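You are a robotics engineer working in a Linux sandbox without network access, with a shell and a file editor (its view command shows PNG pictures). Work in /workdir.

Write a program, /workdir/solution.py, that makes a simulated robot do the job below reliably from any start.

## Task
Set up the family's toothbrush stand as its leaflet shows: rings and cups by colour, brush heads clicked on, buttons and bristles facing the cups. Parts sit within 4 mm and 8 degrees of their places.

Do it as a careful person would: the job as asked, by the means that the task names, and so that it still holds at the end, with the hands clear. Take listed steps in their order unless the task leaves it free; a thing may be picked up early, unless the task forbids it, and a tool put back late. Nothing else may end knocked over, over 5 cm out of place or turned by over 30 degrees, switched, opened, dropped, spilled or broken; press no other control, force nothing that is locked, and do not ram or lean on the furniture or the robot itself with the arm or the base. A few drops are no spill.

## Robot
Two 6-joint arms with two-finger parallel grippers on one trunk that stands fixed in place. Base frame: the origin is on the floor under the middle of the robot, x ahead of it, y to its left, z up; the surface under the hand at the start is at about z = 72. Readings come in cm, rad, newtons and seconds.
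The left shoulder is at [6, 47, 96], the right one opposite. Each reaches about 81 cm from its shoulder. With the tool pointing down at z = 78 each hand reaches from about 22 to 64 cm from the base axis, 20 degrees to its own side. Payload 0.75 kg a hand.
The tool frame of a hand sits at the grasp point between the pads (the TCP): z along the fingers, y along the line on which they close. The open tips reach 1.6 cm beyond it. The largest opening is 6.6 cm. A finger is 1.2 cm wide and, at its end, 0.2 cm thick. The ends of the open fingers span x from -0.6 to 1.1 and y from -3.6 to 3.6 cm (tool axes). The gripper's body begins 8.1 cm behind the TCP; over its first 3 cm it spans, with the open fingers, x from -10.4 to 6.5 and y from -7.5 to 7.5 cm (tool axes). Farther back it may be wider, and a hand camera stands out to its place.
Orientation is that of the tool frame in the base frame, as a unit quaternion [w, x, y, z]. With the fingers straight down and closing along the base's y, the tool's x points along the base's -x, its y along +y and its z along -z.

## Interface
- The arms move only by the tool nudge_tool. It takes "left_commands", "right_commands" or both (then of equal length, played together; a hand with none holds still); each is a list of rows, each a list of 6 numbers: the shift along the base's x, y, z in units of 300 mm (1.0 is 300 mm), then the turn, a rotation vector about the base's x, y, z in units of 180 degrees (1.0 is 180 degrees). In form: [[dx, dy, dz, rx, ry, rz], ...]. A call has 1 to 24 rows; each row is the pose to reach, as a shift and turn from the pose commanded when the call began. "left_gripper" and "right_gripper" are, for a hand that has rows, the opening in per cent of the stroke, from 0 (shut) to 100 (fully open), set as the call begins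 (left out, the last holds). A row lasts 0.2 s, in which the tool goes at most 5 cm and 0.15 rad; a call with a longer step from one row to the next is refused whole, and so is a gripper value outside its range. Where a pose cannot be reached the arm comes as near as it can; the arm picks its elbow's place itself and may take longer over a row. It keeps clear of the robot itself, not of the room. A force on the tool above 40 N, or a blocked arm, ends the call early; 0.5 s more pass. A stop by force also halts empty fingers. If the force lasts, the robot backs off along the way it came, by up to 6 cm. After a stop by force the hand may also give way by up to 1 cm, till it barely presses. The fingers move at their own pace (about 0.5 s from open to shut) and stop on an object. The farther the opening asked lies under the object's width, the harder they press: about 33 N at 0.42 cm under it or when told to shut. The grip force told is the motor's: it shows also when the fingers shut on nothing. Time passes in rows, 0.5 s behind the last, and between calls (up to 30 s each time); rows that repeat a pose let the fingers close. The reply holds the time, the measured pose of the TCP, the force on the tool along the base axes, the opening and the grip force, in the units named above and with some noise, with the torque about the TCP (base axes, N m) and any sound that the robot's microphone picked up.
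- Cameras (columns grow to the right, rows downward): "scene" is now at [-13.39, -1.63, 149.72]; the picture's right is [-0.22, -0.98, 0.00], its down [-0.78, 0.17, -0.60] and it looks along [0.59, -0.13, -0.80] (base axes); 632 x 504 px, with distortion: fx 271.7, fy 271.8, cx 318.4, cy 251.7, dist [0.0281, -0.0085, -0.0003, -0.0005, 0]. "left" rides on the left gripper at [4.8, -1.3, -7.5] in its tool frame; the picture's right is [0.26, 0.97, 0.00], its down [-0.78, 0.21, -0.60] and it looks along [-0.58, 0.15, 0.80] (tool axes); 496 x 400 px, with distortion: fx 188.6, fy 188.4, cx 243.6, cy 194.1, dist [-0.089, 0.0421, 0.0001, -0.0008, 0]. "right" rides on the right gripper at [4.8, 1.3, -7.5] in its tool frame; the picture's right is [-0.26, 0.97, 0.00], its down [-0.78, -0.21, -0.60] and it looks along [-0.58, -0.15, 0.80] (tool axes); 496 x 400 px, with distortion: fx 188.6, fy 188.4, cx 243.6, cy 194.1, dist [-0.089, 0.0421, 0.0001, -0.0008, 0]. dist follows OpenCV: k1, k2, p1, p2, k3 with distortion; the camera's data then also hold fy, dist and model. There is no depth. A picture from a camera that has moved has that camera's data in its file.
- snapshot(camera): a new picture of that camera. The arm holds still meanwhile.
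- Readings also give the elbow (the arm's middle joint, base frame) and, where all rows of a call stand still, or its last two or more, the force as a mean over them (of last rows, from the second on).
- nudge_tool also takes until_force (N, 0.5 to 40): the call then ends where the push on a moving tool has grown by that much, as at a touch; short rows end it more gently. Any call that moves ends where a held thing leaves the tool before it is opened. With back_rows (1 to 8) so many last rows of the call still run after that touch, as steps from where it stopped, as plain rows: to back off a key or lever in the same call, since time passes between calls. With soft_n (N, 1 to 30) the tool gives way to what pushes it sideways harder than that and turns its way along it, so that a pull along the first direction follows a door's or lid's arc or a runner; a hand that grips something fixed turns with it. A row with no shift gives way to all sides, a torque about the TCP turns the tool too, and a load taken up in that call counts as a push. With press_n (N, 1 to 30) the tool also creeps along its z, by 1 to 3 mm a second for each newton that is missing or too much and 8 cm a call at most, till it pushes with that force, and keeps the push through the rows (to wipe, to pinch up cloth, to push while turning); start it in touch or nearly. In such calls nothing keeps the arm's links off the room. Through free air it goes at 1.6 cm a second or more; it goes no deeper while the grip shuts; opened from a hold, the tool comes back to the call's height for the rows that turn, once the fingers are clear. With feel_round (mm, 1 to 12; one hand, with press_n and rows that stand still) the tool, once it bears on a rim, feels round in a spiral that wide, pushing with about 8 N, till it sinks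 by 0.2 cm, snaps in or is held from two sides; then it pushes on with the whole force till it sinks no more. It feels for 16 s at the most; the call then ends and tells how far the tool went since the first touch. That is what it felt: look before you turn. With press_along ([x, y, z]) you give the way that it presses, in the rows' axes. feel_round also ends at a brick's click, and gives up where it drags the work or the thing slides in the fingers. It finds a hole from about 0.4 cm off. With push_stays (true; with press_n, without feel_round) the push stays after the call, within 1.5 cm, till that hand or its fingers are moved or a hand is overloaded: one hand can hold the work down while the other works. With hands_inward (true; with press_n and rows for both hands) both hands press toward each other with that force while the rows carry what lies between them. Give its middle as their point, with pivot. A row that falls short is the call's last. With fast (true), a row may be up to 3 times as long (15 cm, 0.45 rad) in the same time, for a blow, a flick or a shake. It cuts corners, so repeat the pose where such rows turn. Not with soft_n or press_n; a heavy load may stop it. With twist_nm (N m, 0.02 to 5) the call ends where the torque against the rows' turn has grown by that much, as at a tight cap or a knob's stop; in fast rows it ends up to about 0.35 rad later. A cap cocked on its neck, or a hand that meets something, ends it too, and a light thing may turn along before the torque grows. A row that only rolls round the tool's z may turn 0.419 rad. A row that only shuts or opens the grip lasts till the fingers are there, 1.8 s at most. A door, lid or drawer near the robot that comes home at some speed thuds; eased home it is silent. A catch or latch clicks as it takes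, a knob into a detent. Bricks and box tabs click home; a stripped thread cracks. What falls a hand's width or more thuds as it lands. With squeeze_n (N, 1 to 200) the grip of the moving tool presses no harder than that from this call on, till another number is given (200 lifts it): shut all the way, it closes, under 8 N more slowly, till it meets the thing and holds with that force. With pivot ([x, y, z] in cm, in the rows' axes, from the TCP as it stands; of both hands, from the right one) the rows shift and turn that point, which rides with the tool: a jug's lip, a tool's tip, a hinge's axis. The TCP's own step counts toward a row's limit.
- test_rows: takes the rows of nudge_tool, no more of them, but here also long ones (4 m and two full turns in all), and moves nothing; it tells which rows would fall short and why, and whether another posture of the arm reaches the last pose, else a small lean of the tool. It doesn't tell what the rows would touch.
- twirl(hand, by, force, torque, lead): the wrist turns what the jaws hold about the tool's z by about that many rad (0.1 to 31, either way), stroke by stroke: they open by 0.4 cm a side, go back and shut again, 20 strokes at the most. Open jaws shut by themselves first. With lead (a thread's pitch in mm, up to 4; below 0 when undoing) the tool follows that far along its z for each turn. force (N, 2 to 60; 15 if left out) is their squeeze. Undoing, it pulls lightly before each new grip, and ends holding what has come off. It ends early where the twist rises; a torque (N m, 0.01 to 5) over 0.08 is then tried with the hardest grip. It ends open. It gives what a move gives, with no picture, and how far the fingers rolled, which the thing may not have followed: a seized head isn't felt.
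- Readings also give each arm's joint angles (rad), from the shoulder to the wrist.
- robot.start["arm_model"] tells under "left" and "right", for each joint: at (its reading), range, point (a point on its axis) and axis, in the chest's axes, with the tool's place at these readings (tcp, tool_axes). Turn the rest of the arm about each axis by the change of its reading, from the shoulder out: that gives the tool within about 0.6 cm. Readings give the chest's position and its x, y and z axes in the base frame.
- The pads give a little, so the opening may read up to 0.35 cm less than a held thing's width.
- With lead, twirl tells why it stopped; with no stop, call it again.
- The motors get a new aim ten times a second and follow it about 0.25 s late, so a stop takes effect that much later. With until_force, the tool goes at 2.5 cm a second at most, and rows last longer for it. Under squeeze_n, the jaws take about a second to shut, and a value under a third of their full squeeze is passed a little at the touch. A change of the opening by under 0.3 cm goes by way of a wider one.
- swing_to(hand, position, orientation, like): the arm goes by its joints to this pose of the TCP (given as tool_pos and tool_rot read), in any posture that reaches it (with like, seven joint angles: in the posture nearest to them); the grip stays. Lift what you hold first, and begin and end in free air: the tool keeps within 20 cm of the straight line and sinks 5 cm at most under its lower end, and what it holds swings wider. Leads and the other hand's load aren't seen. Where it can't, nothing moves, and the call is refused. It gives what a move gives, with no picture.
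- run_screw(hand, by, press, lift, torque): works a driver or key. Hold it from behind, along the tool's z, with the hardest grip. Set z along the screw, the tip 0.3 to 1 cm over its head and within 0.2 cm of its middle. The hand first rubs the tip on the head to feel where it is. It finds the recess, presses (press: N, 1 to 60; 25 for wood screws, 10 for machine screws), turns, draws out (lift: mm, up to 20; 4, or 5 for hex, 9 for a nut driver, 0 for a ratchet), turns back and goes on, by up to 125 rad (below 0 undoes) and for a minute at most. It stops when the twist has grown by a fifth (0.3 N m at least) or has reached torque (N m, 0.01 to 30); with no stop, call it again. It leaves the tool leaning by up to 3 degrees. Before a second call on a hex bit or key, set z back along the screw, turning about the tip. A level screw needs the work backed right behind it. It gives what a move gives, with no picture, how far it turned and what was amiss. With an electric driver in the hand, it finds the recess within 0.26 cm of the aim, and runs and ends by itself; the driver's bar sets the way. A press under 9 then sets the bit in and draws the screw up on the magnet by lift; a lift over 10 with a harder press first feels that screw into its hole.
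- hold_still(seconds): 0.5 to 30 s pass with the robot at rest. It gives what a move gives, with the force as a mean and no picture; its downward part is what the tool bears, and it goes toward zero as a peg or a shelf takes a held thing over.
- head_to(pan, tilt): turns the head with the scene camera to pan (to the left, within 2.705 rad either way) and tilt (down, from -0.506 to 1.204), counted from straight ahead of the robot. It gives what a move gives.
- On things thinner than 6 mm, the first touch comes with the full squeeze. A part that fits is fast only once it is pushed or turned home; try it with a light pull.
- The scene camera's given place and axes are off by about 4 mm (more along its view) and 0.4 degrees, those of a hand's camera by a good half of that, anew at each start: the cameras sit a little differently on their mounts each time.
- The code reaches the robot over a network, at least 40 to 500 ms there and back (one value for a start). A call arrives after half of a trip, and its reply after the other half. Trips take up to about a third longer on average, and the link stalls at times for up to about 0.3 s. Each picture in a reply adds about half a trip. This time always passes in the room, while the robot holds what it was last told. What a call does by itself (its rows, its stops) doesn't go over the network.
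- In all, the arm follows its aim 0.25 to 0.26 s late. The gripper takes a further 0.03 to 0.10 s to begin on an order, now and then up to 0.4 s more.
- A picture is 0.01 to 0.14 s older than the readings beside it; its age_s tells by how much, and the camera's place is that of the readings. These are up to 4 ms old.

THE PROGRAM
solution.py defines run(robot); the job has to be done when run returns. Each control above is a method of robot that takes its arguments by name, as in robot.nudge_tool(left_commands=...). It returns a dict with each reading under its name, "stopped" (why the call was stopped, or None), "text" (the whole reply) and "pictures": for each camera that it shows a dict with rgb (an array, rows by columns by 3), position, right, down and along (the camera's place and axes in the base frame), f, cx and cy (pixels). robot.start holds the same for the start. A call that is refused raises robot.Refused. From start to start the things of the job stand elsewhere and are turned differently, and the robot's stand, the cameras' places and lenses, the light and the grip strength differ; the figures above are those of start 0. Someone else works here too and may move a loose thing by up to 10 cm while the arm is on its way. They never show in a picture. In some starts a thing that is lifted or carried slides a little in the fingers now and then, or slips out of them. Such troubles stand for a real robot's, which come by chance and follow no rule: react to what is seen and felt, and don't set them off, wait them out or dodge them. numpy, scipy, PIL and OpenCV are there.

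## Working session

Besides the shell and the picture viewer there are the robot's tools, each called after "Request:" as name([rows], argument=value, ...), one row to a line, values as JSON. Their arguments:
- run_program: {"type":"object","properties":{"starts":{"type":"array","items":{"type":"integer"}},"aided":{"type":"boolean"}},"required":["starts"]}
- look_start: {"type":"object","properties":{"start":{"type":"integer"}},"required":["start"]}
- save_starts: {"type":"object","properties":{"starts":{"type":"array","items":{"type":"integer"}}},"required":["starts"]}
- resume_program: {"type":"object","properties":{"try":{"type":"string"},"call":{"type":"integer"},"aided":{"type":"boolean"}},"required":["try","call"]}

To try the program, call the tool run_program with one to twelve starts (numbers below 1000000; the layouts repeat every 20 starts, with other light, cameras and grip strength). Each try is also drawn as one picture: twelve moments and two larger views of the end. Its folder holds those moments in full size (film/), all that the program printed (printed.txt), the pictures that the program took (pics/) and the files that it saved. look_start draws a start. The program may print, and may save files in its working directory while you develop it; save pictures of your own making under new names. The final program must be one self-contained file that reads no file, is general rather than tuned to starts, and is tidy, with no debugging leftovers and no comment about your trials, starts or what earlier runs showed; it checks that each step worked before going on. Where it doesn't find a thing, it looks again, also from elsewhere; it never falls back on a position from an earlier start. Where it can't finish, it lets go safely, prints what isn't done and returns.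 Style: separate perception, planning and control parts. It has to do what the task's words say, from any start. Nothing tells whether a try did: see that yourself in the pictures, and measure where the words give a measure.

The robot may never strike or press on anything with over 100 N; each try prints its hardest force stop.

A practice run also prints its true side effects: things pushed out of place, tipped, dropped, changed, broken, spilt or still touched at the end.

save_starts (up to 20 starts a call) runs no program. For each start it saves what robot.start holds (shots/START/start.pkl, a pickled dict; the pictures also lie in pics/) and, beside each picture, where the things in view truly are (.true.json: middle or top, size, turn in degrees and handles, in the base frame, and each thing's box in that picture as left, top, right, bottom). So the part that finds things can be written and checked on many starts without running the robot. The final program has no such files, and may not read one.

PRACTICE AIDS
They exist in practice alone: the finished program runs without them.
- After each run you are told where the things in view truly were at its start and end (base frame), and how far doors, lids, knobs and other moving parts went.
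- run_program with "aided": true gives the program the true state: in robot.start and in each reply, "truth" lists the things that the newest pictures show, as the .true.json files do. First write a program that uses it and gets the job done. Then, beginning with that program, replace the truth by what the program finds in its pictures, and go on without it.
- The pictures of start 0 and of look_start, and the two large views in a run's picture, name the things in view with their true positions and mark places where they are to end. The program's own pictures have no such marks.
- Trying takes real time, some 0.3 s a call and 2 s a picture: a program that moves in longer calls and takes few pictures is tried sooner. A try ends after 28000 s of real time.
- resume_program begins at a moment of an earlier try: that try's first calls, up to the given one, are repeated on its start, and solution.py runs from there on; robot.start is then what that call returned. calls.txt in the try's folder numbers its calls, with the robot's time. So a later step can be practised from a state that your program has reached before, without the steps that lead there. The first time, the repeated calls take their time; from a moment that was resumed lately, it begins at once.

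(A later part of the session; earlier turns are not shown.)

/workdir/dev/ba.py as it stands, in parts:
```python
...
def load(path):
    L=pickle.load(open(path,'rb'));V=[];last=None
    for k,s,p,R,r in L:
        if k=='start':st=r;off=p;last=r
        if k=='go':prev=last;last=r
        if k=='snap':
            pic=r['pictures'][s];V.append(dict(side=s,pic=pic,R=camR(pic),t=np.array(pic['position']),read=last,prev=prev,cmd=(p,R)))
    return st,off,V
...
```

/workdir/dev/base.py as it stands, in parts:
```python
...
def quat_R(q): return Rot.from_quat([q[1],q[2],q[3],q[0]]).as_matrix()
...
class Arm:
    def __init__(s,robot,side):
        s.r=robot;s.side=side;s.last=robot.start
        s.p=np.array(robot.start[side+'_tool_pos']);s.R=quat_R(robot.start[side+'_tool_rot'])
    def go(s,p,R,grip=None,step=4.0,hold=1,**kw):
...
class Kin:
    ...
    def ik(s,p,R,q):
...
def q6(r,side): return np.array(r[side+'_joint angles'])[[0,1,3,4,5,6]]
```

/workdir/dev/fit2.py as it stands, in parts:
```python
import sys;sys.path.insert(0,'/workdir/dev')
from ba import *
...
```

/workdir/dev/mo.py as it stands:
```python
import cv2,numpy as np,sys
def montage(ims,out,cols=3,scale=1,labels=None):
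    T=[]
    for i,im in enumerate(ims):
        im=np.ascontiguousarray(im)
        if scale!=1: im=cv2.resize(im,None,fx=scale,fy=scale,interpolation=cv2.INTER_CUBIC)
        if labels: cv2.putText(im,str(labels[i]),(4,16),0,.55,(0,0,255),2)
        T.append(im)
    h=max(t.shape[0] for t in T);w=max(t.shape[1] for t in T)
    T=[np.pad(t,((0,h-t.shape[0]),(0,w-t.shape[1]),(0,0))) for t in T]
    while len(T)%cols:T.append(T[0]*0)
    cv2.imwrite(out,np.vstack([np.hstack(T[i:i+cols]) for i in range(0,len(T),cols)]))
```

```bash
cd /workdir; ls -l --time-style=full-iso runs/006_start0/{id.pkl,solution.py}|cut -c24-; python3 - <<'E'
import sys;sys.path.insert(0,'/workdir/dev')
from base import *;import cv2
np.set_printoptions(precision=1,suppress=True,linewidth=170)
am,D=pickle.load(open('/workdir/runs/006_start0/id.pkl','rb'))
s='left';k=Kin(am[s]);E=[]
for tag,poses,r in D[:184]:
    p,R=poses[s][-1];q=q6(r,s);c,_=k.ik(p,R,q)
    E.append((tag,c,q,np.r_[(np.array(r[s+'_tool_pos'])-p)*10,np.degrees(Rot.from_matrix(quat_R(r[s+'_tool_rot'])@R.T).as_rotvec())],r[s+'_contact_force']))
C=np.array([e[1] for e in E]);Q=np.array([e[2] for e in E])
im=np.full((1200,1500,3),255,np.uint8)
for j in range(6):
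    m=C[:,j].mean();sc=90/max(np.abs(C[:,j]-m).max(),np.abs(Q[:,j]-m).max())
    for A,col in((C,(0,0,255)),(Q,(255,0,0))):
        pts=np.c_[np.arange(len(A))*8+10,100+200*j-(A[:,j]-m)*sc].astype(np.int32);cv2.polylines(im,[pts],False,col)
        for x in pts:cv2.circle(im,tuple(int(v) for v in x),2,col,-1)
    cv2.putText(im,'q%d +-%.0f mrad'%(j+1,90/sc*1000),(5,200*j+15),0,.5,(0,0,0))
cv2.imwrite('/workdir/pics/a.png',im)
for e in E[51:76:2]+E[151:175]:print(e[0],(e[2]-e[1])*1000,e[3],e[4])
E
```

```text
t 594976 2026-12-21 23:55:46.932173653 +0000 runs/006_start0/id.pkl
t   4799 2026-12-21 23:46:09.256779297 +0000 runs/006_start0/solution.py
st2 [  0.2  26.4  -0.3  29.3  -5.4 -29. ] [ -1.9  -2.7 -15.7   0.3   1.5  -0.7] [3.2, -3.5, -2.2]
st2 [  0.2  23.8   6.5  27.   -7.2 -25.8] [ -2.7  -1.7 -17.1   0.5   1.7  -0.7] [3.6, -3.2, -2.9]
st2 [  0.2  24.    9.5  27.8  -6.1 -25.7] [ -3.5  -1.  -19.1   0.7   1.9  -0.7] [-1.6, -0.8, -3.1]
st2 [  0.2  25.2  11.7  27.7  -6.1 -23.8] [ -3.8  -0.8 -20.    0.7   2.   -0.7] [0.7, -0.4, -3.7]
st2 [ -1.8  19.    4.5  31.8  -0.1 -28.7] [ -3.   -1.2 -14.2   0.5   1.7  -0.7] [2.9, -3.5, -1.5]
st2 [ -1.8  14.8  -2.5  32.   -0.2 -33.8] [-1.4 -2.3 -8.5  0.2  1.  -1. ] [5.2, -3.4, -0.1]
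st2 [ -1.8  10.4  -4.3  31.3   0.6 -34. ] [-1.1 -2.  -5.4  0.1  0.8 -0.9] [4.1, -3.6, 0.3]
st2 [ -1.8   3.8  -3.8  30.9   0.3 -36.3] [-0.8 -2.  -2.4 -0.1  0.4 -0.9] [2.4, -2.7, 1.6]
st2 [ -1.8  -0.9  -4.2  31.5  -1.  -35.9] [-0.5 -2.3  0.6 -0.2  0.2 -0.9] [2.2, -1.9, 2.3]
st2 [ -1.8  -3.7  -0.4  31.4  -0.4 -36.5] [-1.3 -1.5  1.5 -0.2  0.2 -0.9] [2.3, -0.4, 2.0]
st2 [ -1.8  -4.6   0.6  33.4   1.1 -37.4] [-1.5 -1.5  2.2 -0.3  0.2 -0.8] [-0.7, 0.9, 2.8]
st2 [ -1.8   5.1  10.8  28.5  -4.  -25.9] [-3.1  0.1 -7.7  0.1  1.1 -0.5] [-4.1, 2.9, -0.4]
st2 [ -1.8  12.1   8.4  30.6  -3.  -29.7] [ -2.9  -0.1 -11.2   0.3   1.4  -0.6] [-3.2, 1.8, -2.7]
ret [ -6.8   8.1   1.4  26.6 -10.  -29.7] [ 1.1  1.1 -5.6 -0.1  0.5 -0.5] [4.4, -2.9, 1.8]
hold [ -6.8   8.1   5.4  26.6 -10.  -27.7] [ 0.7  1.2 -6.1 -0.1  0.6 -0.5] [4.1, -2.3, 1.0]
hold [ -6.8   8.1   5.4  24.6 -10.  -27.7] [ 0.2  1.  -6.4 -0.1  0.6 -0.5] [2.0, -1.9, 1.4]
hold [ -6.8   8.1   6.4  24.6 -10.  -27.7] [ 0.   1.  -6.7 -0.1  0.6 -0.5] [2.6, -1.6, 0.0]
ret [  0.2  24.1  -1.6  23.6  -5.  -19.7] [ -1.   -2.8 -13.    0.2   1.3  -0.5] [6.7, -5.9, -0.5]
dither2 [ -3.8  12.1  13.4  26.6  -8.  -24.7] [ -2.6   0.9 -12.2   0.2   1.4  -0.5] [-1.2, 0.5, -1.2]
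ret [ -4.8  22.1  -1.6  26.6 -12.  -29.7] [  1.5  -0.5 -12.7   0.2   0.9  -0.6] [4.9, -4.1, -1.6]
dither4 [ -3.8  12.1   8.4  26.6  -8.  -26.7] [ -1.5   0.6 -10.6   0.1   1.1  -0.5] [-0.6, 1.0, -0.8]
ret [ -1.8  -1.9  13.4  23.6 -10.  -19.7] [-3.2 -0.5 -4.3 -0.3  0.6 -0.5] [-6.2, 4.5, -1.1]
hold [ -1.8   0.1  12.4  23.6 -10.  -19.7] [-2.7 -0.7 -3.9 -0.3  0.6 -0.5] [-5.2, 3.2, 0.7]
hold [ -1.8   0.1  10.4  24.6 -10.  -19.7] [-2.2 -0.8 -3.7 -0.3  0.6 -0.5] [-3.0, 2.2, 0.1]
hold [ -1.8   1.1   8.4  24.6 -10.  -19.7] [-1.9 -0.9 -3.7 -0.3  0.5 -0.5] [-2.6, 2.3, 0.0]
ret [  0.2  -1.9  17.4  23.6 -12.  -19.7] [-3.7 -0.6 -4.9 -0.3  0.6 -0.5] [-5.5, 4.5, 0.1]
dither2 [ -4.8   8.1   6.4  26.6  -8.  -27.7] [-0.7  0.4 -7.1 -0.1  0.8 -0.7] [1.7, -1.1, -0.3]
ret [ -3.8   6.1  17.4  24.6 -10.  -20.7] [ -3.5   0.9 -10.8   0.1   1.2  -0.4] [-3.5, 2.2, -1.5]
dither4 [ -4.8   6.1   8.4  28.6  -8.  -27.7] [-1.3  0.6 -7.5 -0.   0.8 -0.4] [2.5, -1.6, -0.4]
ret [ -8.8   5.1  13.4  31.6  -6.  -36.7] [-1.3  3.3 -9.1  0.2  1.1 -0.6] [-3.2, 2.7, -2.4]
hold [ -8.8   5.1  12.4  31.6  -6.  -36.7] [-1.   2.8 -8.   0.2  1.1 -0.5] [-1.5, 1.9, -1.0]
hold [ -8.8   5.1  10.4  31.6  -6.  -34.7] [-0.7  2.6 -7.3  0.1  0.9 -0.6] [-0.1, 0.8, 0.0]
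hold [ -8.8   5.1  10.4  31.6  -6.  -34.7] [-0.5  2.4 -6.8  0.   0.8 -0.6] [0.0, 0.2, 0.4]
ret [ -8.8  17.1   6.4  26.6  -8.  -29.7] [  0.5   2.1 -12.8   0.4   1.1  -0.4] [6.7, -5.2, -0.7]
dither2 [ -4.8  10.1  10.4  26.6  -8.  -27.7] [ -1.6   1.3 -10.4   0.3   1.1  -0.4] [-2.6, 2.9, -2.1]
ret [ -6.8  24.1  -5.6  26.6  -8.  -27.7] [  2.1  -0.1 -12.4   0.3   1.   -0.4] [6.9, -3.6, -0.9]
dither4 [ -3.8  15.1  10.4  26.6 -10.  -26.7] [ -1.6   0.7 -12.3   0.2   1.3  -0.5] [1.3, 0.0, -1.6]
```

View /workdir/pics/a.png

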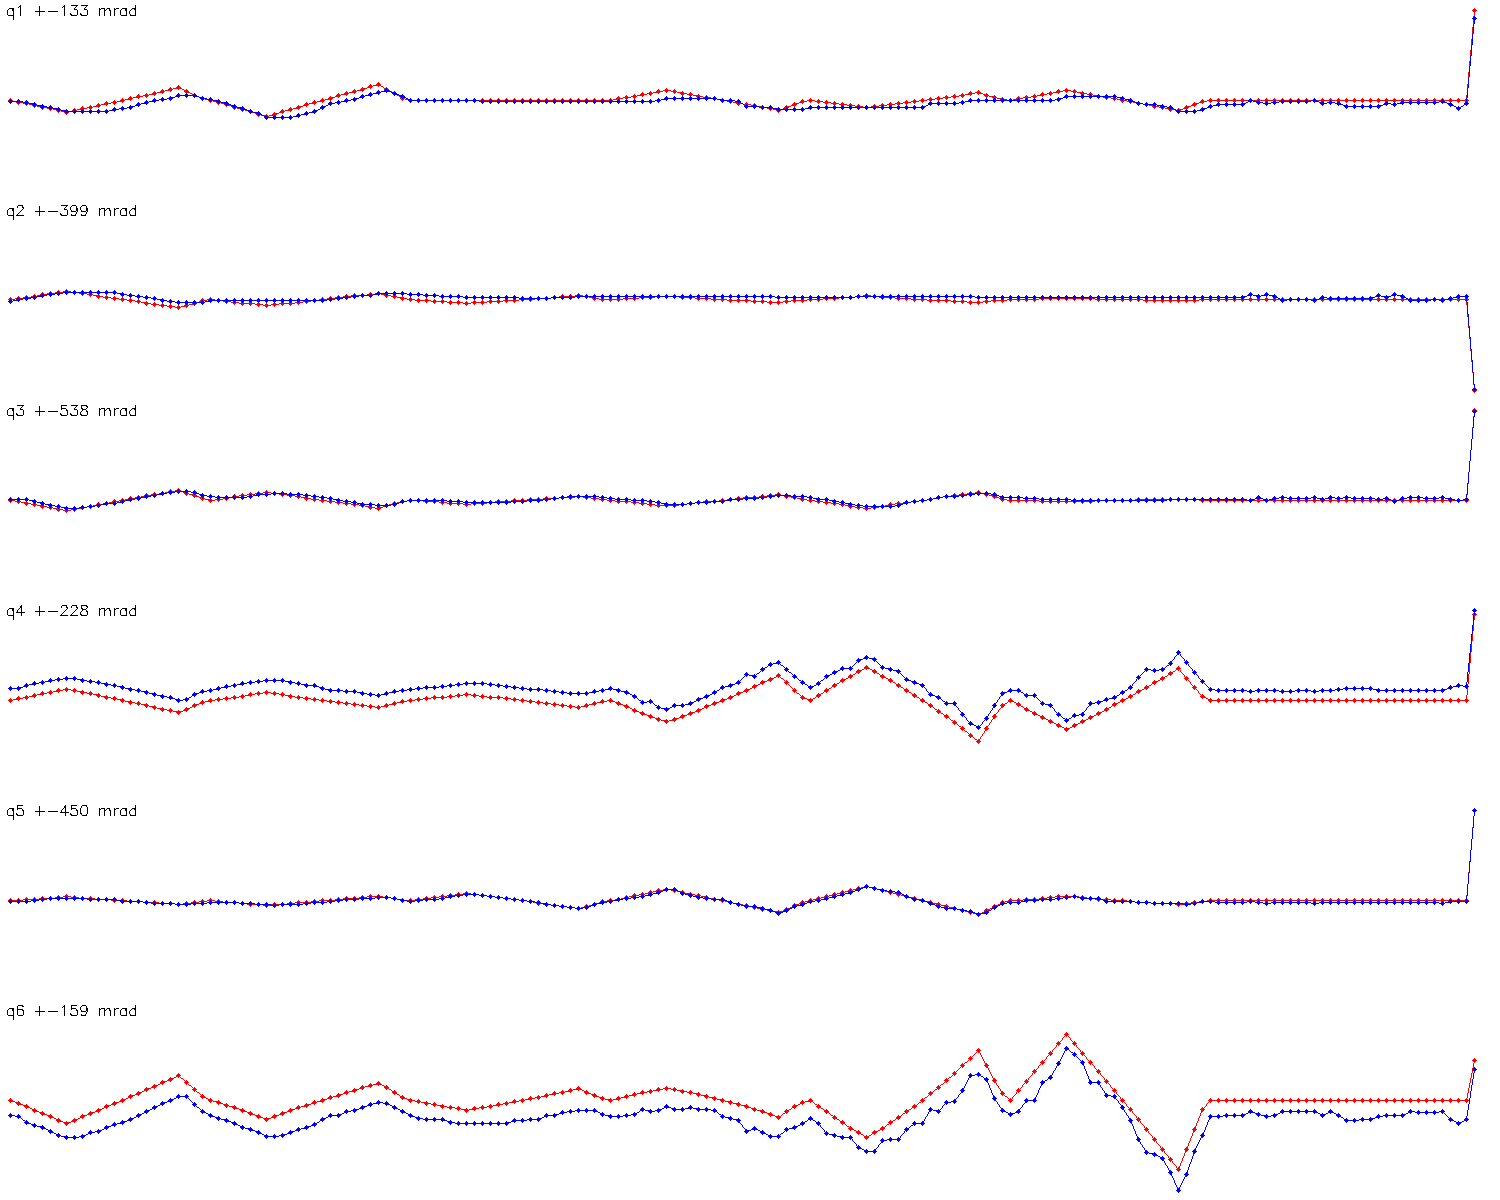

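```bash
cd /workdir
mkdir -p src; cat > src/a_head.py <<'E'
"""Sets up the family toothbrush stand: handles, name rings, brush heads, toothpaste, cups.

Lengths are in cm and angles in rad.  A pose is a 4 x 4 matrix in the base frame.
"""
import itertools

import cv2
import numpy as np
from scipy.ndimage import map_coordinates
from scipy.spatial.transform import Rotation

E
cat > src/b_geometry.py <<'E'

# ======================================================================================
# Geometry and kinematics
# ======================================================================================

UP = np.array([0.0, 0.0, 1.0])
SIDES = ("left", "right")
rad = np.radians


def unit(v):
    return v / np.maximum(np.linalg.norm(v, axis=-1, keepdims=True), 1e-12)


def wrap(angle):
    return (angle + np.pi) % (2 * np.pi) - np.pi


def rotation(vector):
    return cv2.Rodrigues(np.asarray(vector, float))[0]


def rotation_vector(matrix):
    return Rotation.from_matrix(matrix).as_rotvec()


def make_pose(position=(0, 0, 0), turn=None):
    pose = np.eye(4)
    pose[:3, 3] = position
    if turn is not None:
        pose[:3, :3] = turn
    return pose


def upright(position, yaw=0.0):
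    return make_pose(position, rotation(UP * yaw))


def inverse(pose):
    return make_pose(-pose[:3, :3].T @ pose[:3, 3], pose[:3, :3].T)


def apply(pose, points):
    return np.asarray(points) @ pose[:3, :3].T + pose[:3, 3]


def shifted(pose, shift):
    return make_pose(pose[:3, 3] + shift, pose[:3, :3])


def twist(six):
    return make_pose(six[:3], rotation(six[3:]))


def difference(goal, pose):
    """Shift and turn, in the base's axes, that take pose to goal."""
    return np.r_[goal[:3, 3] - pose[:3, 3], rotation_vector(goal[:3, :3] @ pose[:3, :3].T)]


def between(a, b, share):
    step = difference(b, a) * share
    return make_pose(a[:3, 3] + step[:3], rotation(step[3:]) @ a[:3, :3])


def yaw_of(pose):
    return np.arctan2(pose[1, 0] - pose[0, 1], pose[0, 0] + pose[1, 1])


def lean_of(pose):
    return np.arccos(np.clip(pose[2, 2], -1, 1))


def hand_turn(heading, tilt):
    """Tool axes with the fingers tilted from straight down toward a compass heading."""
    return rotation(UP * heading) @ rotation([0, -tilt, 0]) @ np.diag([-1.0, 1.0, -1.0])


class Chain:
    """Kinematics of one arm: three joints to a spherical wrist."""

    JOINTS = [0, 1, 3, 4, 5, 6]

    def __init__(self, model, chest):
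        self.at = np.array(model["at"])[self.JOINTS]
        self.limits = np.array(model["range"])[self.JOINTS]
        self.points = apply(chest, np.array(model["point"])[self.JOINTS])
        self.axes = unit(np.array(model["axis"])[self.JOINTS]) @ chest[:3, :3].T
        axes = Rotation.from_matrix(np.array(model["tool_axes"]).T).as_matrix()
        self.tool = chest @ make_pose(model["tcp"], axes)
        self.tool, self.points, self.axes = self.frames(np.zeros(6))
        self.at = np.zeros(6)
        self.shoulder = self.points[1]

    def frames(self, q):
        """The tool's pose, and a point on and the direction of each joint's axis."""
        turn, shift = np.eye(3), np.zeros(3)
        points, axes = np.empty((6, 3)), np.empty((6, 3))
        for i in range(6):
            points[i], axes[i] = turn @ self.points[i] + shift, turn @ self.axes[i]
            step = rotation(axes[i] * (q[i] - self.at[i]))
            turn, shift = step @ turn, step @ (shift - points[i]) + points[i]
        return make_pose(shift, turn) @ self.tool, points, axes

    def forward(self, q):
        return self.frames(q)[0]

    def jacobian(self, q, point):
        _, points, axes = self.frames(q)
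        return np.vstack([np.cross(axes, point - points).T, axes.T])

    def solve(self, pose):
        """Joint angles for a tool pose with the elbow up and the wrist bent down, or None."""
        upper, fore = self.points[2] - self.shoulder, self.points[4] - self.points[2]
        a, b = np.linalg.norm(upper), np.linalg.norm(fore)
        wrist = apply(pose @ inverse(self.tool), self.points[4]) - self.shoulder
        span = np.linalg.norm(wrist)
        if not abs(a - b) + 1 < span < a + b - 0.01:
            return None
        heading = np.arctan2(wrist[1], wrist[0])
        bend = np.arccos((span ** 2 - a * a - b * b) / (2 * a * b))
        upper_pitch = np.arccos(wrist[2] / span) - np.arctan2(b * np.sin(bend), a + b * np.cos(bend))
        lead = np.arctan2(upper[0], upper[2])
        q2, q3 = upper_pitch - lead, bend + lead
        local = (rotation(UP * heading) @ rotation([0, q2 + q3, 0])).T @ pose[:3, :3]
        q = np.array([heading, q2, q3, np.arctan2(local[1, 2], local[0, 2]),
                      np.arccos(np.clip(local[2, 2], -1, 1)), np.arctan2(local[2, 1], -local[2, 0])])
        return q * np.sign(self.axes.sum(axis=1))

    def refine(self, pose, q):
        """The exact joint angles for a pose that lies close to the one of q."""
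        for _ in range(8):
            now = self.forward(q)
            error = difference(pose, now)
            if np.abs(error).max() < 1e-5:
                break
            jacobian = self.jacobian(q, now[:3, 3])
            jacobian[3:] *= 20
            error[3:] *= 20
            q = q + np.linalg.solve(jacobian.T @ jacobian + 1e-2 * np.eye(6), jacobian.T @ error)
        return q
E
cat > src/c_camera.py <<'E'


# ======================================================================================
# Perception: cameras and their calibration
# ======================================================================================

def given_pose(picture):
    axes = np.array([picture["right"], picture["down"], picture["along"]], float).T
    return make_pose(picture["position"], Rotation.from_matrix(axes).as_matrix())


class Eye:
    """A camera and the errors of its given pose: its seat and, on an arm, the joints' zeros."""

    def __init__(self, picture, chain=None, tool=None):
        self.chain = chain
        self.mount = inverse(tool) @ given_pose(picture) if chain else None
        self.errors = np.zeros(12 if chain else 6)
        self.spread = np.array([0.15] * 3 + [0.004] * 3 + [0.04] * 6 if chain else [0.4] * 3 + [0.007] * 3)

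    @property
    def zeros(self):
        return self.errors[6:]

    @property
    def seat(self):
        """The camera's true pose in the tool frame."""
        return self.mount @ twist(self.errors[:6])


class View:
    """One picture, with its lens model and its corrected pose."""

    def __init__(self, picture, eye, joints=None, opening=None):
        self.rgb = np.ascontiguousarray(picture["rgb"], np.uint8)
        self.eye, self.opening, self.given = eye, opening, given_pose(picture)
        self.focal = picture["f"]
        self.matrix = np.array([[picture["f"], 0, picture["cx"]],
                                [0, picture.get("fy", picture["f"]), picture["cy"]], [0, 0, 1.0]])
        self.distortion = np.array(picture.get("dist", np.zeros(5)), float)
        self.joints = eye.chain.refine(self.given @ inverse(eye.mount), joints) if eye.chain else None
        self.features = None
        self.update()

    def update(self):
        eye = self.eye
        if eye.chain:
            self.tool = eye.chain.forward(self.joints + eye.zeros)
            self.pose = self.tool @ eye.seat
        else:
            self.pose = self.given @ twist(eye.errors)
        self.position = self.pose[:3, 3]

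    def sensitivity(self):
        """How the camera shifts and turns with each of its eye's errors."""
        seat = np.kron(np.eye(2), self.pose[:3, :3])
        if not self.eye.chain:
            return seat
        return np.hstack([seat, self.eye.chain.jacobian(self.joints + self.eye.zeros, self.position)])

    def project(self, points):
        """Pixels of points; those behind or far beside the camera land outside the picture."""
        local = (np.asarray(points) - self.position) @ self.pose[:3, :3]
        depth = np.maximum(local[..., 2], 1e-3)
        x, y = np.clip(local[..., 0] / depth, -3, 3), np.clip(local[..., 1] / depth, -3, 3)
        k1, k2, p1, p2, k3 = self.distortion
        r2 = x * x + y * y
        near = np.minimum(r2, 3.5)
        gain = 1 + near * (k1 + near * (k2 + near * k3))
        u = x * gain + 2 * p1 * x * y + p2 * (r2 + 2 * x * x)
        v = y * gain + p1 * (r2 + 2 * y * y) + 2 * p2 * x * y
        return np.stack([self.matrix[0, 0] * u + self.matrix[0, 2], self.matrix[1, 1] * v + self.matrix[1, 2]], -1)

    def local_rays(self, pixels):
        pixels = np.asarray(pixels, float).reshape(-1, 1, 2)
        flat = cv2.undistortPointsIter(pixels, self.matrix, self.distortion, None, None, (3, 25, 1e-8))
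        return unit(np.c_[flat.reshape(-1, 2), np.ones(len(pixels))])

    def rays(self, pixels):
        return self.local_rays(pixels) @ self.pose[:3, :3].T

    def on_level(self, pixels, z):
        rays = self.rays(pixels)
        return self.position + rays * ((z - self.position[2]) / np.minimum(rays[:, 2:], -1e-3))

    def inside(self, pixels, margin=0):
        height, width = self.rgb.shape[:2]
        u, v = pixels[..., 0], pixels[..., 1]
        return (u >= margin) & (v >= margin) & (u <= width - 1 - margin) & (v <= height - 1 - margin)


class Calibration:
    """Finds the eyes' errors from features that several pictures share."""

    def __init__(self, eyes):
        self.eyes = list(eyes)
        self.views, self.pairs = [], []
        self.sift = cv2.SIFT_create(nfeatures=900, contrastThreshold=0.012)

    def add(self, view, partners=None):
        gray = cv2.cvtColor(view.rgb, cv2.COLOR_RGB2GRAY)
        mask = cv2.erode((~view.blocked).astype(np.uint8), np.ones((9, 9))) if view.eye.chain else None
        keys, words = self.sift.detectAndCompute(gray, mask)
        if words is None or len(keys) < 10:
            return
        rays = view.local_rays(np.array([k.pt for k in keys]) - 0.25)
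        noise = np.maximum(1.0, np.array([k.size for k in keys]) / 4) * 0.3 / view.focal * np.sqrt(rays[:, 2] ** 3)
        view.features = rays, np.sqrt(words / words.sum(axis=1, keepdims=True)), noise
        alike = sorted(self.views, key=lambda v: -v.pose[:3, 2] @ view.pose[:3, 2]
                       + np.linalg.norm(v.position - view.position) / 60)
        for other in alike[:partners]:
            if np.linalg.norm(other.position - view.position) > 2.5:
                self.match(view, other)
        self.views.append(view)

    def match(self, a, b):
        likeness = a.features[1] @ b.features[1].T
        rows, best = np.arange(len(likeness)), likeness.argmax(axis=1)
        mutual = likeness.argmax(axis=0)[best] == rows
        first = 1.0001 - likeness[rows, best]
        likeness[rows, best] = 0
        good = mutual & (first < 0.6 * (1.0001 - likeness.max(axis=1)))
        i, j = rows[good], best[good]
        if len(i) >= 12:
            self.pairs.append((a, b, a.features[0][i], b.features[0][j], np.hypot(a.features[2][i], b.features[2][j])))

    def solve(self, slack=60.0):
        """Makes matched rays meet; slack is the first tolerance, in units of the features' noise."""
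        ends = np.cumsum([len(e.errors) for e in self.eyes])
        part = {e: slice(end - len(e.errors), end) for e, end in zip(self.eyes, ends)}
        prior = np.concatenate([e.spread for e in self.eyes]) ** -2.0
        for step in range(int(np.log(slack) / np.log(1.3)) + 6):
            scale = max(1.5, slack / 1.3 ** step)
            errors = np.concatenate([e.errors for e in self.eyes])
            hessian, gradient, agreeing = np.diag(prior), prior * errors, dict.fromkeys(self.eyes, 0)
            moves = {v: v.sensitivity() for v in self.views}
            for a, b, rays_a, rays_b, noise in self.pairs:
                ra, rb, base = rays_a @ a.pose[:3, :3].T, rays_b @ b.pose[:3, :3].T, b.position - a.position
                normal_a, normal_b, cross = np.cross(base, ra), np.cross(rb, base), np.cross(ra, rb)
                norm = np.sqrt((normal_a ** 2 + normal_b ** 2).sum(axis=1) / 2 + 0.01 * base @ base) * noise
                miss = cross @ base / norm
                rows = np.zeros((len(miss), len(errors)))
                along = cross - np.outer(cross @ base, base) / (base @ base)
                rows[:, part[a.eye]] += np.c_[-along, np.cross(ra, normal_b)] @ moves[a]
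                rows[:, part[b.eye]] += np.c_[along, np.cross(rb, normal_a)] @ moves[b]
                rows /= norm[:, None]
                weight = 0.3 / (1 + (miss / scale) ** 2) ** 2 / max(1.0, scale / 4) ** 2
                hessian += rows.T @ (rows * weight[:, None])
                gradient += rows.T @ (miss * weight)
                for eye in {a.eye, b.eye}:
                    agreeing[eye] += int((np.abs(miss) < 2).sum())
            errors -= np.linalg.solve(hessian, gradient)
            for eye in self.eyes:
                eye.errors = errors[part[eye]].copy()
            for view in self.views:
                view.update()
        return agreeing
E
cat > dev/lib.py <<'E'
import glob,pickle,sys,time
sys.path.insert(0,'/workdir/dev')
for _f in sorted(glob.glob('/workdir/src/*.py')): exec(compile(open(_f).read(),_f,'exec'))
from mo import montage
np.set_printoptions(precision=3,suppress=True,linewidth=170)
def setup(st):
    chest=make_pose(st['chest position'],np.array(st['chest axes']).T)
    chains={s:Chain(st['arm_model'][s],chest) for s in SIDES}
    eyes={s:Eye(st['pictures'][s],chains[s],chains[s].forward(np.array(st['arm_model'][s]['at'])[Chain.JOINTS])) for s in SIDES}
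    eyes['scene']=Eye(st['pictures']['scene'])
    return chains,eyes
def old_views(path,eyes=None):
    L=pickle.load(open(path+'/log.pkl','rb'));V=[]
    for k,s,p,R,r in L:
        if k=='start':
            st=r;last=r;off=p
            if eyes is None: chains,eyes=setup(st)
        if k=='go':last=r
        if k=='snap':
            v=View(r['pictures'][s],eyes[s],None if s=='scene' else np.array(last[s+'_joint angles'])[Chain.JOINTS],last.get(s+'_opening'));v.side=s;V.append(v)
    for s in SIDES:
        W=[v for v in V if v.side==s]
        m=np.percentile([v.rgb.max(2) for v in W],70,axis=0)<85
        for v in W:v.blocked=m
    return st,off,eyes,V
E
cat > dev/t1.py <<'E'
from lib import *
for n in (0,5,6,8):
    st,off,eyes,V=old_views(f'/workdir/runs/004_start{n}')
    print(n,eyes['left'].mount[:3,3],eyes['right'].mount[:3,3],eyes['left'].mount[:3,2])
    res=[]
    for sub in (V,V[:1]+V[1:9]+V[23:31],V[:1]+V[9:17]+V[31:39]):
        for e in eyes.values():e.errors*=0
        for v in V:v.update()
        t=time.time();c=Calibration(eyes.values())
        for v in sub:c.add(v,10)
        t1=time.time();a=c.solve()
        for v in V:v.update()
        res.append([v.tool.copy() for v in V[1:]])
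        d=np.array([difference(x,y) for x,y in zip(res[0],res[-1])])
        print('  %.1f %.1f'%(t1-t,time.time()-t1),list(a.values()),eyes['left'].errors,eyes['scene'].errors,'\n        tool diff rms',np.sqrt((d**2).mean(0)),'sd',d.std(0))
ch=eyes['left'].chain
for v in V[1:4]+V[-2:]: print(v.eye.chain.solve(v.eye.chain.forward(v.joints))-v.joints)
E
cd dev; export OMP_NUM_THREADS=1 OPENBLAS_NUM_THREADS=1; python3 t1.py
```

```text
0 [ 4.798 -1.306 -7.524] [ 4.821  1.24  -7.505] [-0.578  0.154  0.801]
  5.0 3.8 [21418, 20061, 262] [ 0.139 -0.047 -0.193 -0.002  0.    -0.    -0.009 -0.     0.005  0.019 -0.021  0.012] [-0.218 -0.043  0.145 -0.004 -0.003  0.011] 
        tool diff rms [0. 0. 0. 0. 0. 0.] sd [0. 0. 0. 0. 0. 0.]
  2.0 1.2 [4848, 5215, 284] [ 0.164 -0.076 -0.155 -0.003  0.    -0.001 -0.009  0.     0.006  0.019 -0.02   0.012] [-0.358 -0.102  0.51  -0.005 -0.004  0.011] 
        tool diff rms [0.013 0.031 0.033 0.001 0.001 0.   ] sd [0.007 0.004 0.008 0.    0.001 0.   ]
  1.9 1.1 [6916, 6466, 336] [ 0.096 -0.09  -0.153 -0.001  0.001 -0.    -0.008  0.001  0.003  0.02  -0.02   0.013] [-0.095 -0.035  0.402 -0.005 -0.004  0.01 ] 
        tool diff rms [0.029 0.127 0.019 0.001 0.002 0.001] sd [0.029 0.065 0.018 0.001 0.001 0.   ]
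5 [ 4.801 -1.189 -7.558] [ 4.8    1.343 -7.51 ] [-0.576  0.153  0.803]
  4.9 3.5 [25092, 24612, 492] [ 0.135  0.186  0.368  0.     0.     0.    -0.011 -0.008 -0.     0.039  0.011 -0.055] [ 0.031  0.052 -0.316  0.005 -0.001  0.003] 
        tool diff rms [0. 0. 0. 0. 0. 0.] sd [0. 0. 0. 0. 0. 0.]
  1.7 1.1 [7173, 6876, 503] [ 0.167  0.202  0.327 -0.001 -0.    -0.    -0.01  -0.007  0.003  0.039  0.007 -0.057] [ 0.031  0.18  -0.381  0.006 -0.001  0.005] 
        tool diff rms [0.035 0.049 0.143 0.    0.    0.002] sd [0.034 0.027 0.011 0.    0.    0.   ]
  1.8 1.1 [7330, 7494, 534] [ 0.191  0.254  0.339  0.003  0.001  0.    -0.011 -0.009 -0.004  0.039  0.015 -0.058] [ 0.043  0.186 -0.322  0.008 -0.002  0.005] 
        tool diff rms [0.032 0.046 0.13  0.001 0.002 0.002] sd [0.014 0.025 0.064 0.001 0.001 0.   ]
6 [ 4.832 -1.256 -7.555] [ 4.848  1.295 -7.522] [-0.576  0.153  0.803]
  4.4 3.8 [24096, 29037, 289] [ 0.017  0.044  0.032 -0.    -0.     0.     0.001  0.005 -0.    -0.01  -0.061 -0.028] [ 0.163 -0.088  0.66  -0.001  0.004  0.002] 
        tool diff rms [0. 0. 0. 0. 0. 0.] sd [0. 0. 0. 0. 0. 0.]
  1.9 1.3 [5834, 7608, 311] [ 0.033  0.006  0.046 -0.003 -0.    -0.     0.001  0.003  0.001 -0.01  -0.062 -0.03 ] [ 0.147 -0.188  0.904 -0.001  0.003  0.001] 
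        tool diff rms [0.017 0.016 0.072 0.001 0.001 0.001] sd [0.01  0.016 0.021 0.    0.001 0.   ]
  1.8 1.2 [7895, 7483, 333] [ 0.04   0.129 -0.124  0.     0.     0.     0.001  0.004 -0.002 -0.01  -0.059 -0.028] [ 0.033 -0.114  1.003  0.     0.004  0.001] 
        tool diff rms [0.032 0.018 0.071 0.001 0.002 0.001] sd [0.013 0.016 0.021 0.    0.001 0.   ]
8 [ 4.723 -1.26  -7.541] [ 4.744  1.218 -7.521] [-0.576  0.153  0.803]
  4.3 3.8 [23112, 19607, 234] [-0.004  0.083 -0.218 -0.002 -0.002 -0.001  0.024  0.009 -0.008 -0.025 -0.043  0.012] [-0.012 -0.029 -0.195  0.001  0.001  0.005] 
        tool diff rms [0. 0. 0. 0. 0. 0.] sd [0. 0. 0. 0. 0. 0.]
  1.6 1.1 [4372, 4795, 243] [ 0.     0.073 -0.236 -0.002 -0.002 -0.002  0.023  0.01  -0.007 -0.026 -0.045  0.012] [-0.017 -0.029 -0.089  0.001  0.001  0.006] 
        tool diff rms [0.041 0.022 0.071 0.001 0.001 0.002] sd [0.01  0.021 0.052 0.001 0.    0.001]
  1.5 1.3 [6609, 4627, 281] [-0.013  0.014 -0.056 -0.    -0.002 -0.002  0.023  0.006 -0.005 -0.025 -0.044  0.01 ] [ 0.026  0.009 -0.217  0.     0.001  0.006] 
        tool diff rms [0.064 0.033 0.056 0.001 0.001 0.001] sd [0.021 0.031 0.026 0.    0.001 0.001]
[ 0.     0.    -0.    -0.    -0.001  0.001]
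[ 0.     0.    -0.    -0.    -0.001  0.001]
[-0.     0.    -0.     0.001 -0.     0.001]
[ 0.    -0.     0.    -0.    -0.001  0.001]
[-0.     0.     0.     0.    -0.001  0.001]
```

```bash
cd /workdir/dev; export OMP_NUM_THREADS=1 OPENBLAS_NUM_THREADS=1; cat > t2.py <<'E'
from lib import *
def tp(r,s):
    w,x,y,z=r[s+'_tool_rot'];return make_pose(r[s+'_tool_pos'],Rotation.from_quat([x,y,z,w]).as_matrix())
for n in (0,5,6,8):
  L=pickle.load(open(f'/workdir/runs/004_start{n}/log.pkl','rb'))
  st=L[0][4];chains,eyes=setup(st)
  for side in SIDES:
    M=[];M2=[];D=[]
    for k,s,p,R,r in L:
        if k=='go':last=r
        if k=='snap' and s==side:
            g=given_pose(r['pictures'][s]);m=inverse(tp(last,s))@g;M.append(np.r_[m[:3,3],np.degrees(rotation_vector(m[:3,:3]))])
            f=chains[s].forward(np.array(last[s+'_joint angles'])[Chain.JOINTS])
            m=inverse(f)@g;M2.append(np.r_[m[:3,3],np.degrees(rotation_vector(m[:3,:3]))])
    m=eyes[side].mount
    print(n,side[0],np.mean(M,0),np.std(M,0),np.std(M2,0),'start',np.r_[m[:3,3],np.degrees(rotation_vector(m[:3,:3]))])
for n in range(0,20,4):
    st=pickle.load(open(f'/workdir/shots/{n}/start.pkl','rb'));chains,eyes=setup(st)
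    print([ (chains[s].forward(np.array(st['arm_model'][s]['at'])[Chain.JOINTS])[:3,3]-st[s+'_tool_pos'],eyes[s].mount[:3,3]) for s in SIDES])
E
python3 t2.py
```

```text
0 l [  4.797  -1.331  -7.541 -31.256 -23.855  72.528] [0.026 0.018 0.017 0.069 0.062 0.04 ] [0.022 0.021 0.024 0.054 0.055 0.064] start [  4.798  -1.306  -7.524 -31.316 -23.964  72.509]
0 r [  4.815   1.305  -7.518 -25.841 -33.431 100.823] [0.023 0.023 0.018 0.052 0.074 0.043] [0.02  0.03  0.034 0.057 0.087 0.042] start [  4.821   1.24   -7.505 -25.851 -33.304 100.872]
5 l [  4.84   -1.251  -7.544 -31.121 -23.988  72.448] [0.015 0.029 0.015 0.052 0.062 0.048] [0.014 0.028 0.027 0.039 0.053 0.058] start [  4.801  -1.189  -7.558 -31.136 -23.959  72.451]
5 r [  4.746   1.327  -7.525 -25.649 -33.351 100.814] [0.026 0.015 0.013 0.062 0.041 0.039] [0.031 0.024 0.025 0.06  0.043 0.034] start [  4.8     1.343  -7.51  -25.671 -33.356 100.804]
6 l [  4.838  -1.298  -7.554 -31.104 -23.964  72.46 ] [0.021 0.031 0.018 0.04  0.056 0.058] [0.028 0.034 0.022 0.041 0.052 0.047] start [  4.832  -1.256  -7.555 -31.118 -23.92   72.455]
6 r [  4.799   1.332  -7.507 -25.694 -33.31  100.846] [0.024 0.02  0.027 0.059 0.057 0.048] [0.035 0.035 0.039 0.082 0.06  0.053] start [  4.848   1.295  -7.522 -25.63  -33.335 100.823]
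8 l [  4.731  -1.22   -7.541 -31.092 -23.961  72.384] [0.02  0.021 0.012 0.051 0.05  0.045] [0.027 0.032 0.03  0.058 0.048 0.047] start [  4.723  -1.26   -7.541 -31.105 -23.937  72.399]
8 r [  4.737   1.216  -7.513 -25.68  -33.288 100.765] [0.019 0.019 0.019 0.055 0.047 0.039] [0.021 0.021 0.031 0.06  0.04  0.054] start [  4.744   1.218  -7.521 -25.641 -33.342 100.756]
[(array([ 0.  , -0.01,  0.  ]), array([ 4.798, -1.306, -7.524])), (array([-0.01,  0.01,  0.  ]), array([ 4.821,  1.24 , -7.505]))]
[(array([-0.01,  0.  , -0.  ]), array([ 4.722, -1.333, -7.533])), (array([0.01, 0.  , 0.  ]), array([ 4.749,  1.204, -7.522]))]
[(array([ 0.01,  0.03, -0.  ]), array([ 4.723, -1.26 , -7.541])), (array([ 0.01,  0.03, -0.  ]), array([ 4.744,  1.218, -7.521]))]
[(array([-0.025,  0.003,  0.01 ]), array([ 4.695, -1.212, -7.549])), (array([-0.002,  0.004,  0.01 ]), array([ 4.705,  1.268, -7.544]))]
[(array([-0.02, -0.01, -0.01]), array([ 4.854, -1.232, -7.538])), (array([-0.01, -0.01, -0.01]), array([ 4.807,  1.31 , -7.535]))]
```

```bash
cd /workdir/dev; export OMP_NUM_THREADS=1 OPENBLAS_NUM_THREADS=1; cat >> lib.py <<'E'
def ortho(v,c,w,h,ppc=60,normal=None):
    """picture resampled on the vertical plane through c facing the camera; returns BGR with cm ticks"""
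    c=np.array(c,float);d=v.position-c;d[2]=0;d=unit(d) if normal is None else np.array(normal,float);s=np.cross(UP,d)
    xs=(np.arange(int(w*ppc))-w*ppc/2)/ppc;zs=-(np.arange(int(h*ppc))-h*ppc/2)/ppc
    P=c+xs[None,:,None]*s+zs[:,None,None]*UP
    uv=v.project(P).astype(np.float32);im=cv2.remap(v.rgb[...,::-1].copy(),uv[...,0],uv[...,1],cv2.INTER_CUBIC)
    for z in np.arange(np.ceil((c[2]-h/2)*2),(c[2]+h/2)*2)/2:
        y=int(round((c[2]+h/2-z)*ppc));cv2.line(im,(0,y),(12,y),(0,0,255))
        if z==int(z):cv2.putText(im,'%d'%z,(14,y+4),0,.4,(0,0,255))
    for x in np.arange(-int(w),int(w)+1)/2:
        u=int(round((x+w/2)*ppc));cv2.line(im,(u,im.shape[0]-(16 if x==0 else 8)),(u,im.shape[0]),(0,0,255))
    return im
def plan(v,c,w,h,ppc=30):
    c=np.array(c,float);ys=-(np.arange(int(w*ppc))-w*ppc/2)/ppc;xs=-(np.arange(int(h*ppc))-h*ppc/2)/ppc
    P=c+ys[None,:,None]*np.array([0,1,0])+xs[:,None,None]*np.array([1,0,0])
    uv=v.project(P).astype(np.float32);im=cv2.remap(v.rgb[...,::-1].copy(),uv[...,0],uv[...,1],cv2.INTER_CUBIC)
    k=1 if w<20 else 2 if w<50 else 5
    for x in np.arange(np.ceil((c[0]-h/2)/k),(c[0]+h/2)/k)*k:
        y=int(round((c[0]+h/2-x)*ppc));cv2.line(im,(0,y),(12,y),(0,0,255));cv2.putText(im,'%d'%x,(14,y+4),0,.4,(0,0,255))
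    for x in np.arange(np.ceil((c[1]-w/2)/k),(c[1]+w/2)/k)*k:
        u=int(round((c[1]+w/2-x)*ppc));cv2.line(im,(u,0),(u,10),(0,0,255));cv2.putText(im,'%d'%x,(u-6,22),0,.4,(0,0,255))
    return im
E
cat > t3.py <<'E'
from lib import *
st,off,eyes,V=old_views('/workdir/runs/004_start0')
_,_,_,W=old_views('/workdir/runs/005_start0',eyes)
c=Calibration(eyes.values())
for v in V+W[:22]:c.add(v,14)
print(c.solve().values(),[e.errors for e in eyes.values()])
for v in V+W:v.update();v.features=None
pickle.dump((eyes,V,W),open('cal0.pkl','wb'))
ims=[ortho(W[i],[57.5,22,85.2],4,5.5,70) for i in(0,1,2,3)]+[ortho(W[2],[52,27.2,85.2],4,5.5,70),ortho(W[16],[57.5,-20.5,85.2],4,5.5,70)]
ims+=[ortho(W[9],[38.3,4.4,76.7],4,9,70),ortho(W[11],[38.3,4.4,76.7],4,9,70),ortho(W[10],[38.3,11.6,76.7],4,9,70),ortho(W[10],[38.4,-2.7,76.7],4,9,70),ortho(W[12],[38.4,-2.7,76.7],4,9,70),ortho(W[9],[33.9,3,74],4,5,70)]
montage(ims,'../pics/a.png',6)
E
python3 t3.py
```

```text
dict_values([37025, 30881, 409]) [array([ 0.129, -0.026, -0.244, -0.002,  0.001, -0.   , -0.01 ,  0.002,  0.004,  0.02 , -0.02 ,  0.012]), array([-0.069,  0.071, -0.195,  0.002,  0.004,  0.004, -0.011,  0.004,  0.004,  0.034, -0.026,  0.034]), array([-0.256, -0.113,  0.203, -0.005, -0.003,  0.01 ])]
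```

View /workdir/pics/a.png

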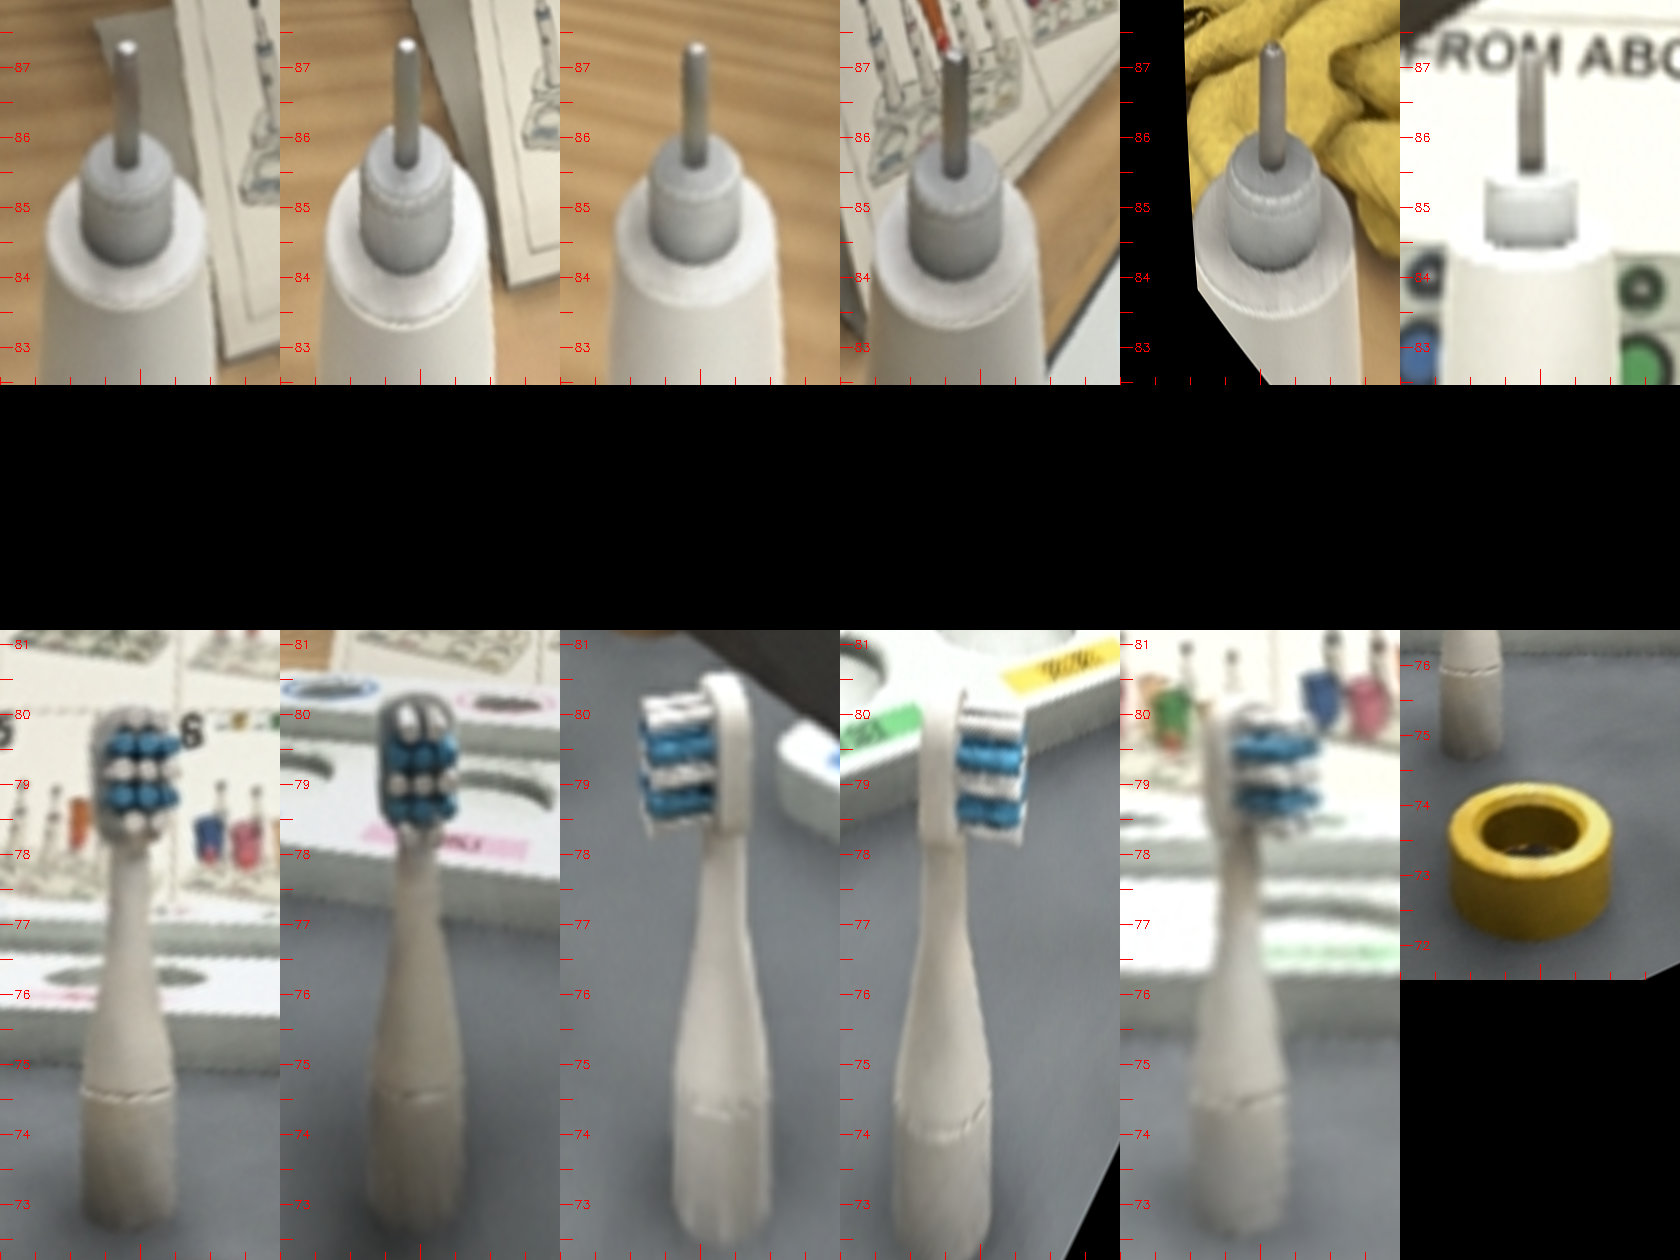

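```bash
cd /workdir/dev; export OMP_NUM_THREADS=1 OPENBLAS_NUM_THREADS=1; cat > t4.py <<'E'
from lib import *
eyes,V,W=pickle.load(open('cal0.pkl','rb'))
L=pickle.load(open('/workdir/runs/005_start0/log.pkl','rb'))
T=[];
for k,s,p,R,r in L:
    if k=='go':last=r
    if k=='snap':T.append(eyes['left'].chain.forward(np.array(last['left_joint angles'])[Chain.JOINTS]+eyes['left'].zeros))
ims=[]
for i,ax in((20,0),(21,1),(22,1)):
    ppc=24;a=(np.arange(24*ppc)-13*ppc)/ppc;z=(np.arange(24*ppc)-21*ppc)/ppc
    P=np.zeros((len(z),len(a),3));P[...,ax]=a[None];P[...,2]=z[:,None]
    uv=W[i].project(apply(T[i],P)).astype(np.float32);im=cv2.remap(W[i].rgb[...,::-1].copy(),uv[...,0],uv[...,1],cv2.INTER_CUBIC)
    im=(255*(im/255.)**.5).astype(np.uint8)
    for x in range(-12,12,2):
        cv2.putText(im,str(x),((x+13)*ppc-5,14),0,.4,(0,0,255))
        for zz in range(-20,3,2):cv2.circle(im,((x+13)*ppc,(zz+21)*ppc),1,(0,0,255),-1);cv2.putText(im,str(zz),(0,(zz+21)*ppc+4),0,.4,(0,0,255))
    ims.append(im);print(apply(inverse(T[i]),W[i].position))
montage(ims,'../pics/a.png',3)
montage([plan(W[i],[53,1,z],36,15,24) for i,z in((7,75.5),(19,75.5),(8,74.2),(18,74.2))]+[plan(V[0],[45,0,72.9],70,44,12),plan(V[4],[45,0,72.9],70,44,12)],'../pics/b.png',2)
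E
python3 t4.py
```

```text
[  3.896 -27.886   1.155]
[-25.391  -3.29    3.969]
[-25.371  -3.259   4.078]
```

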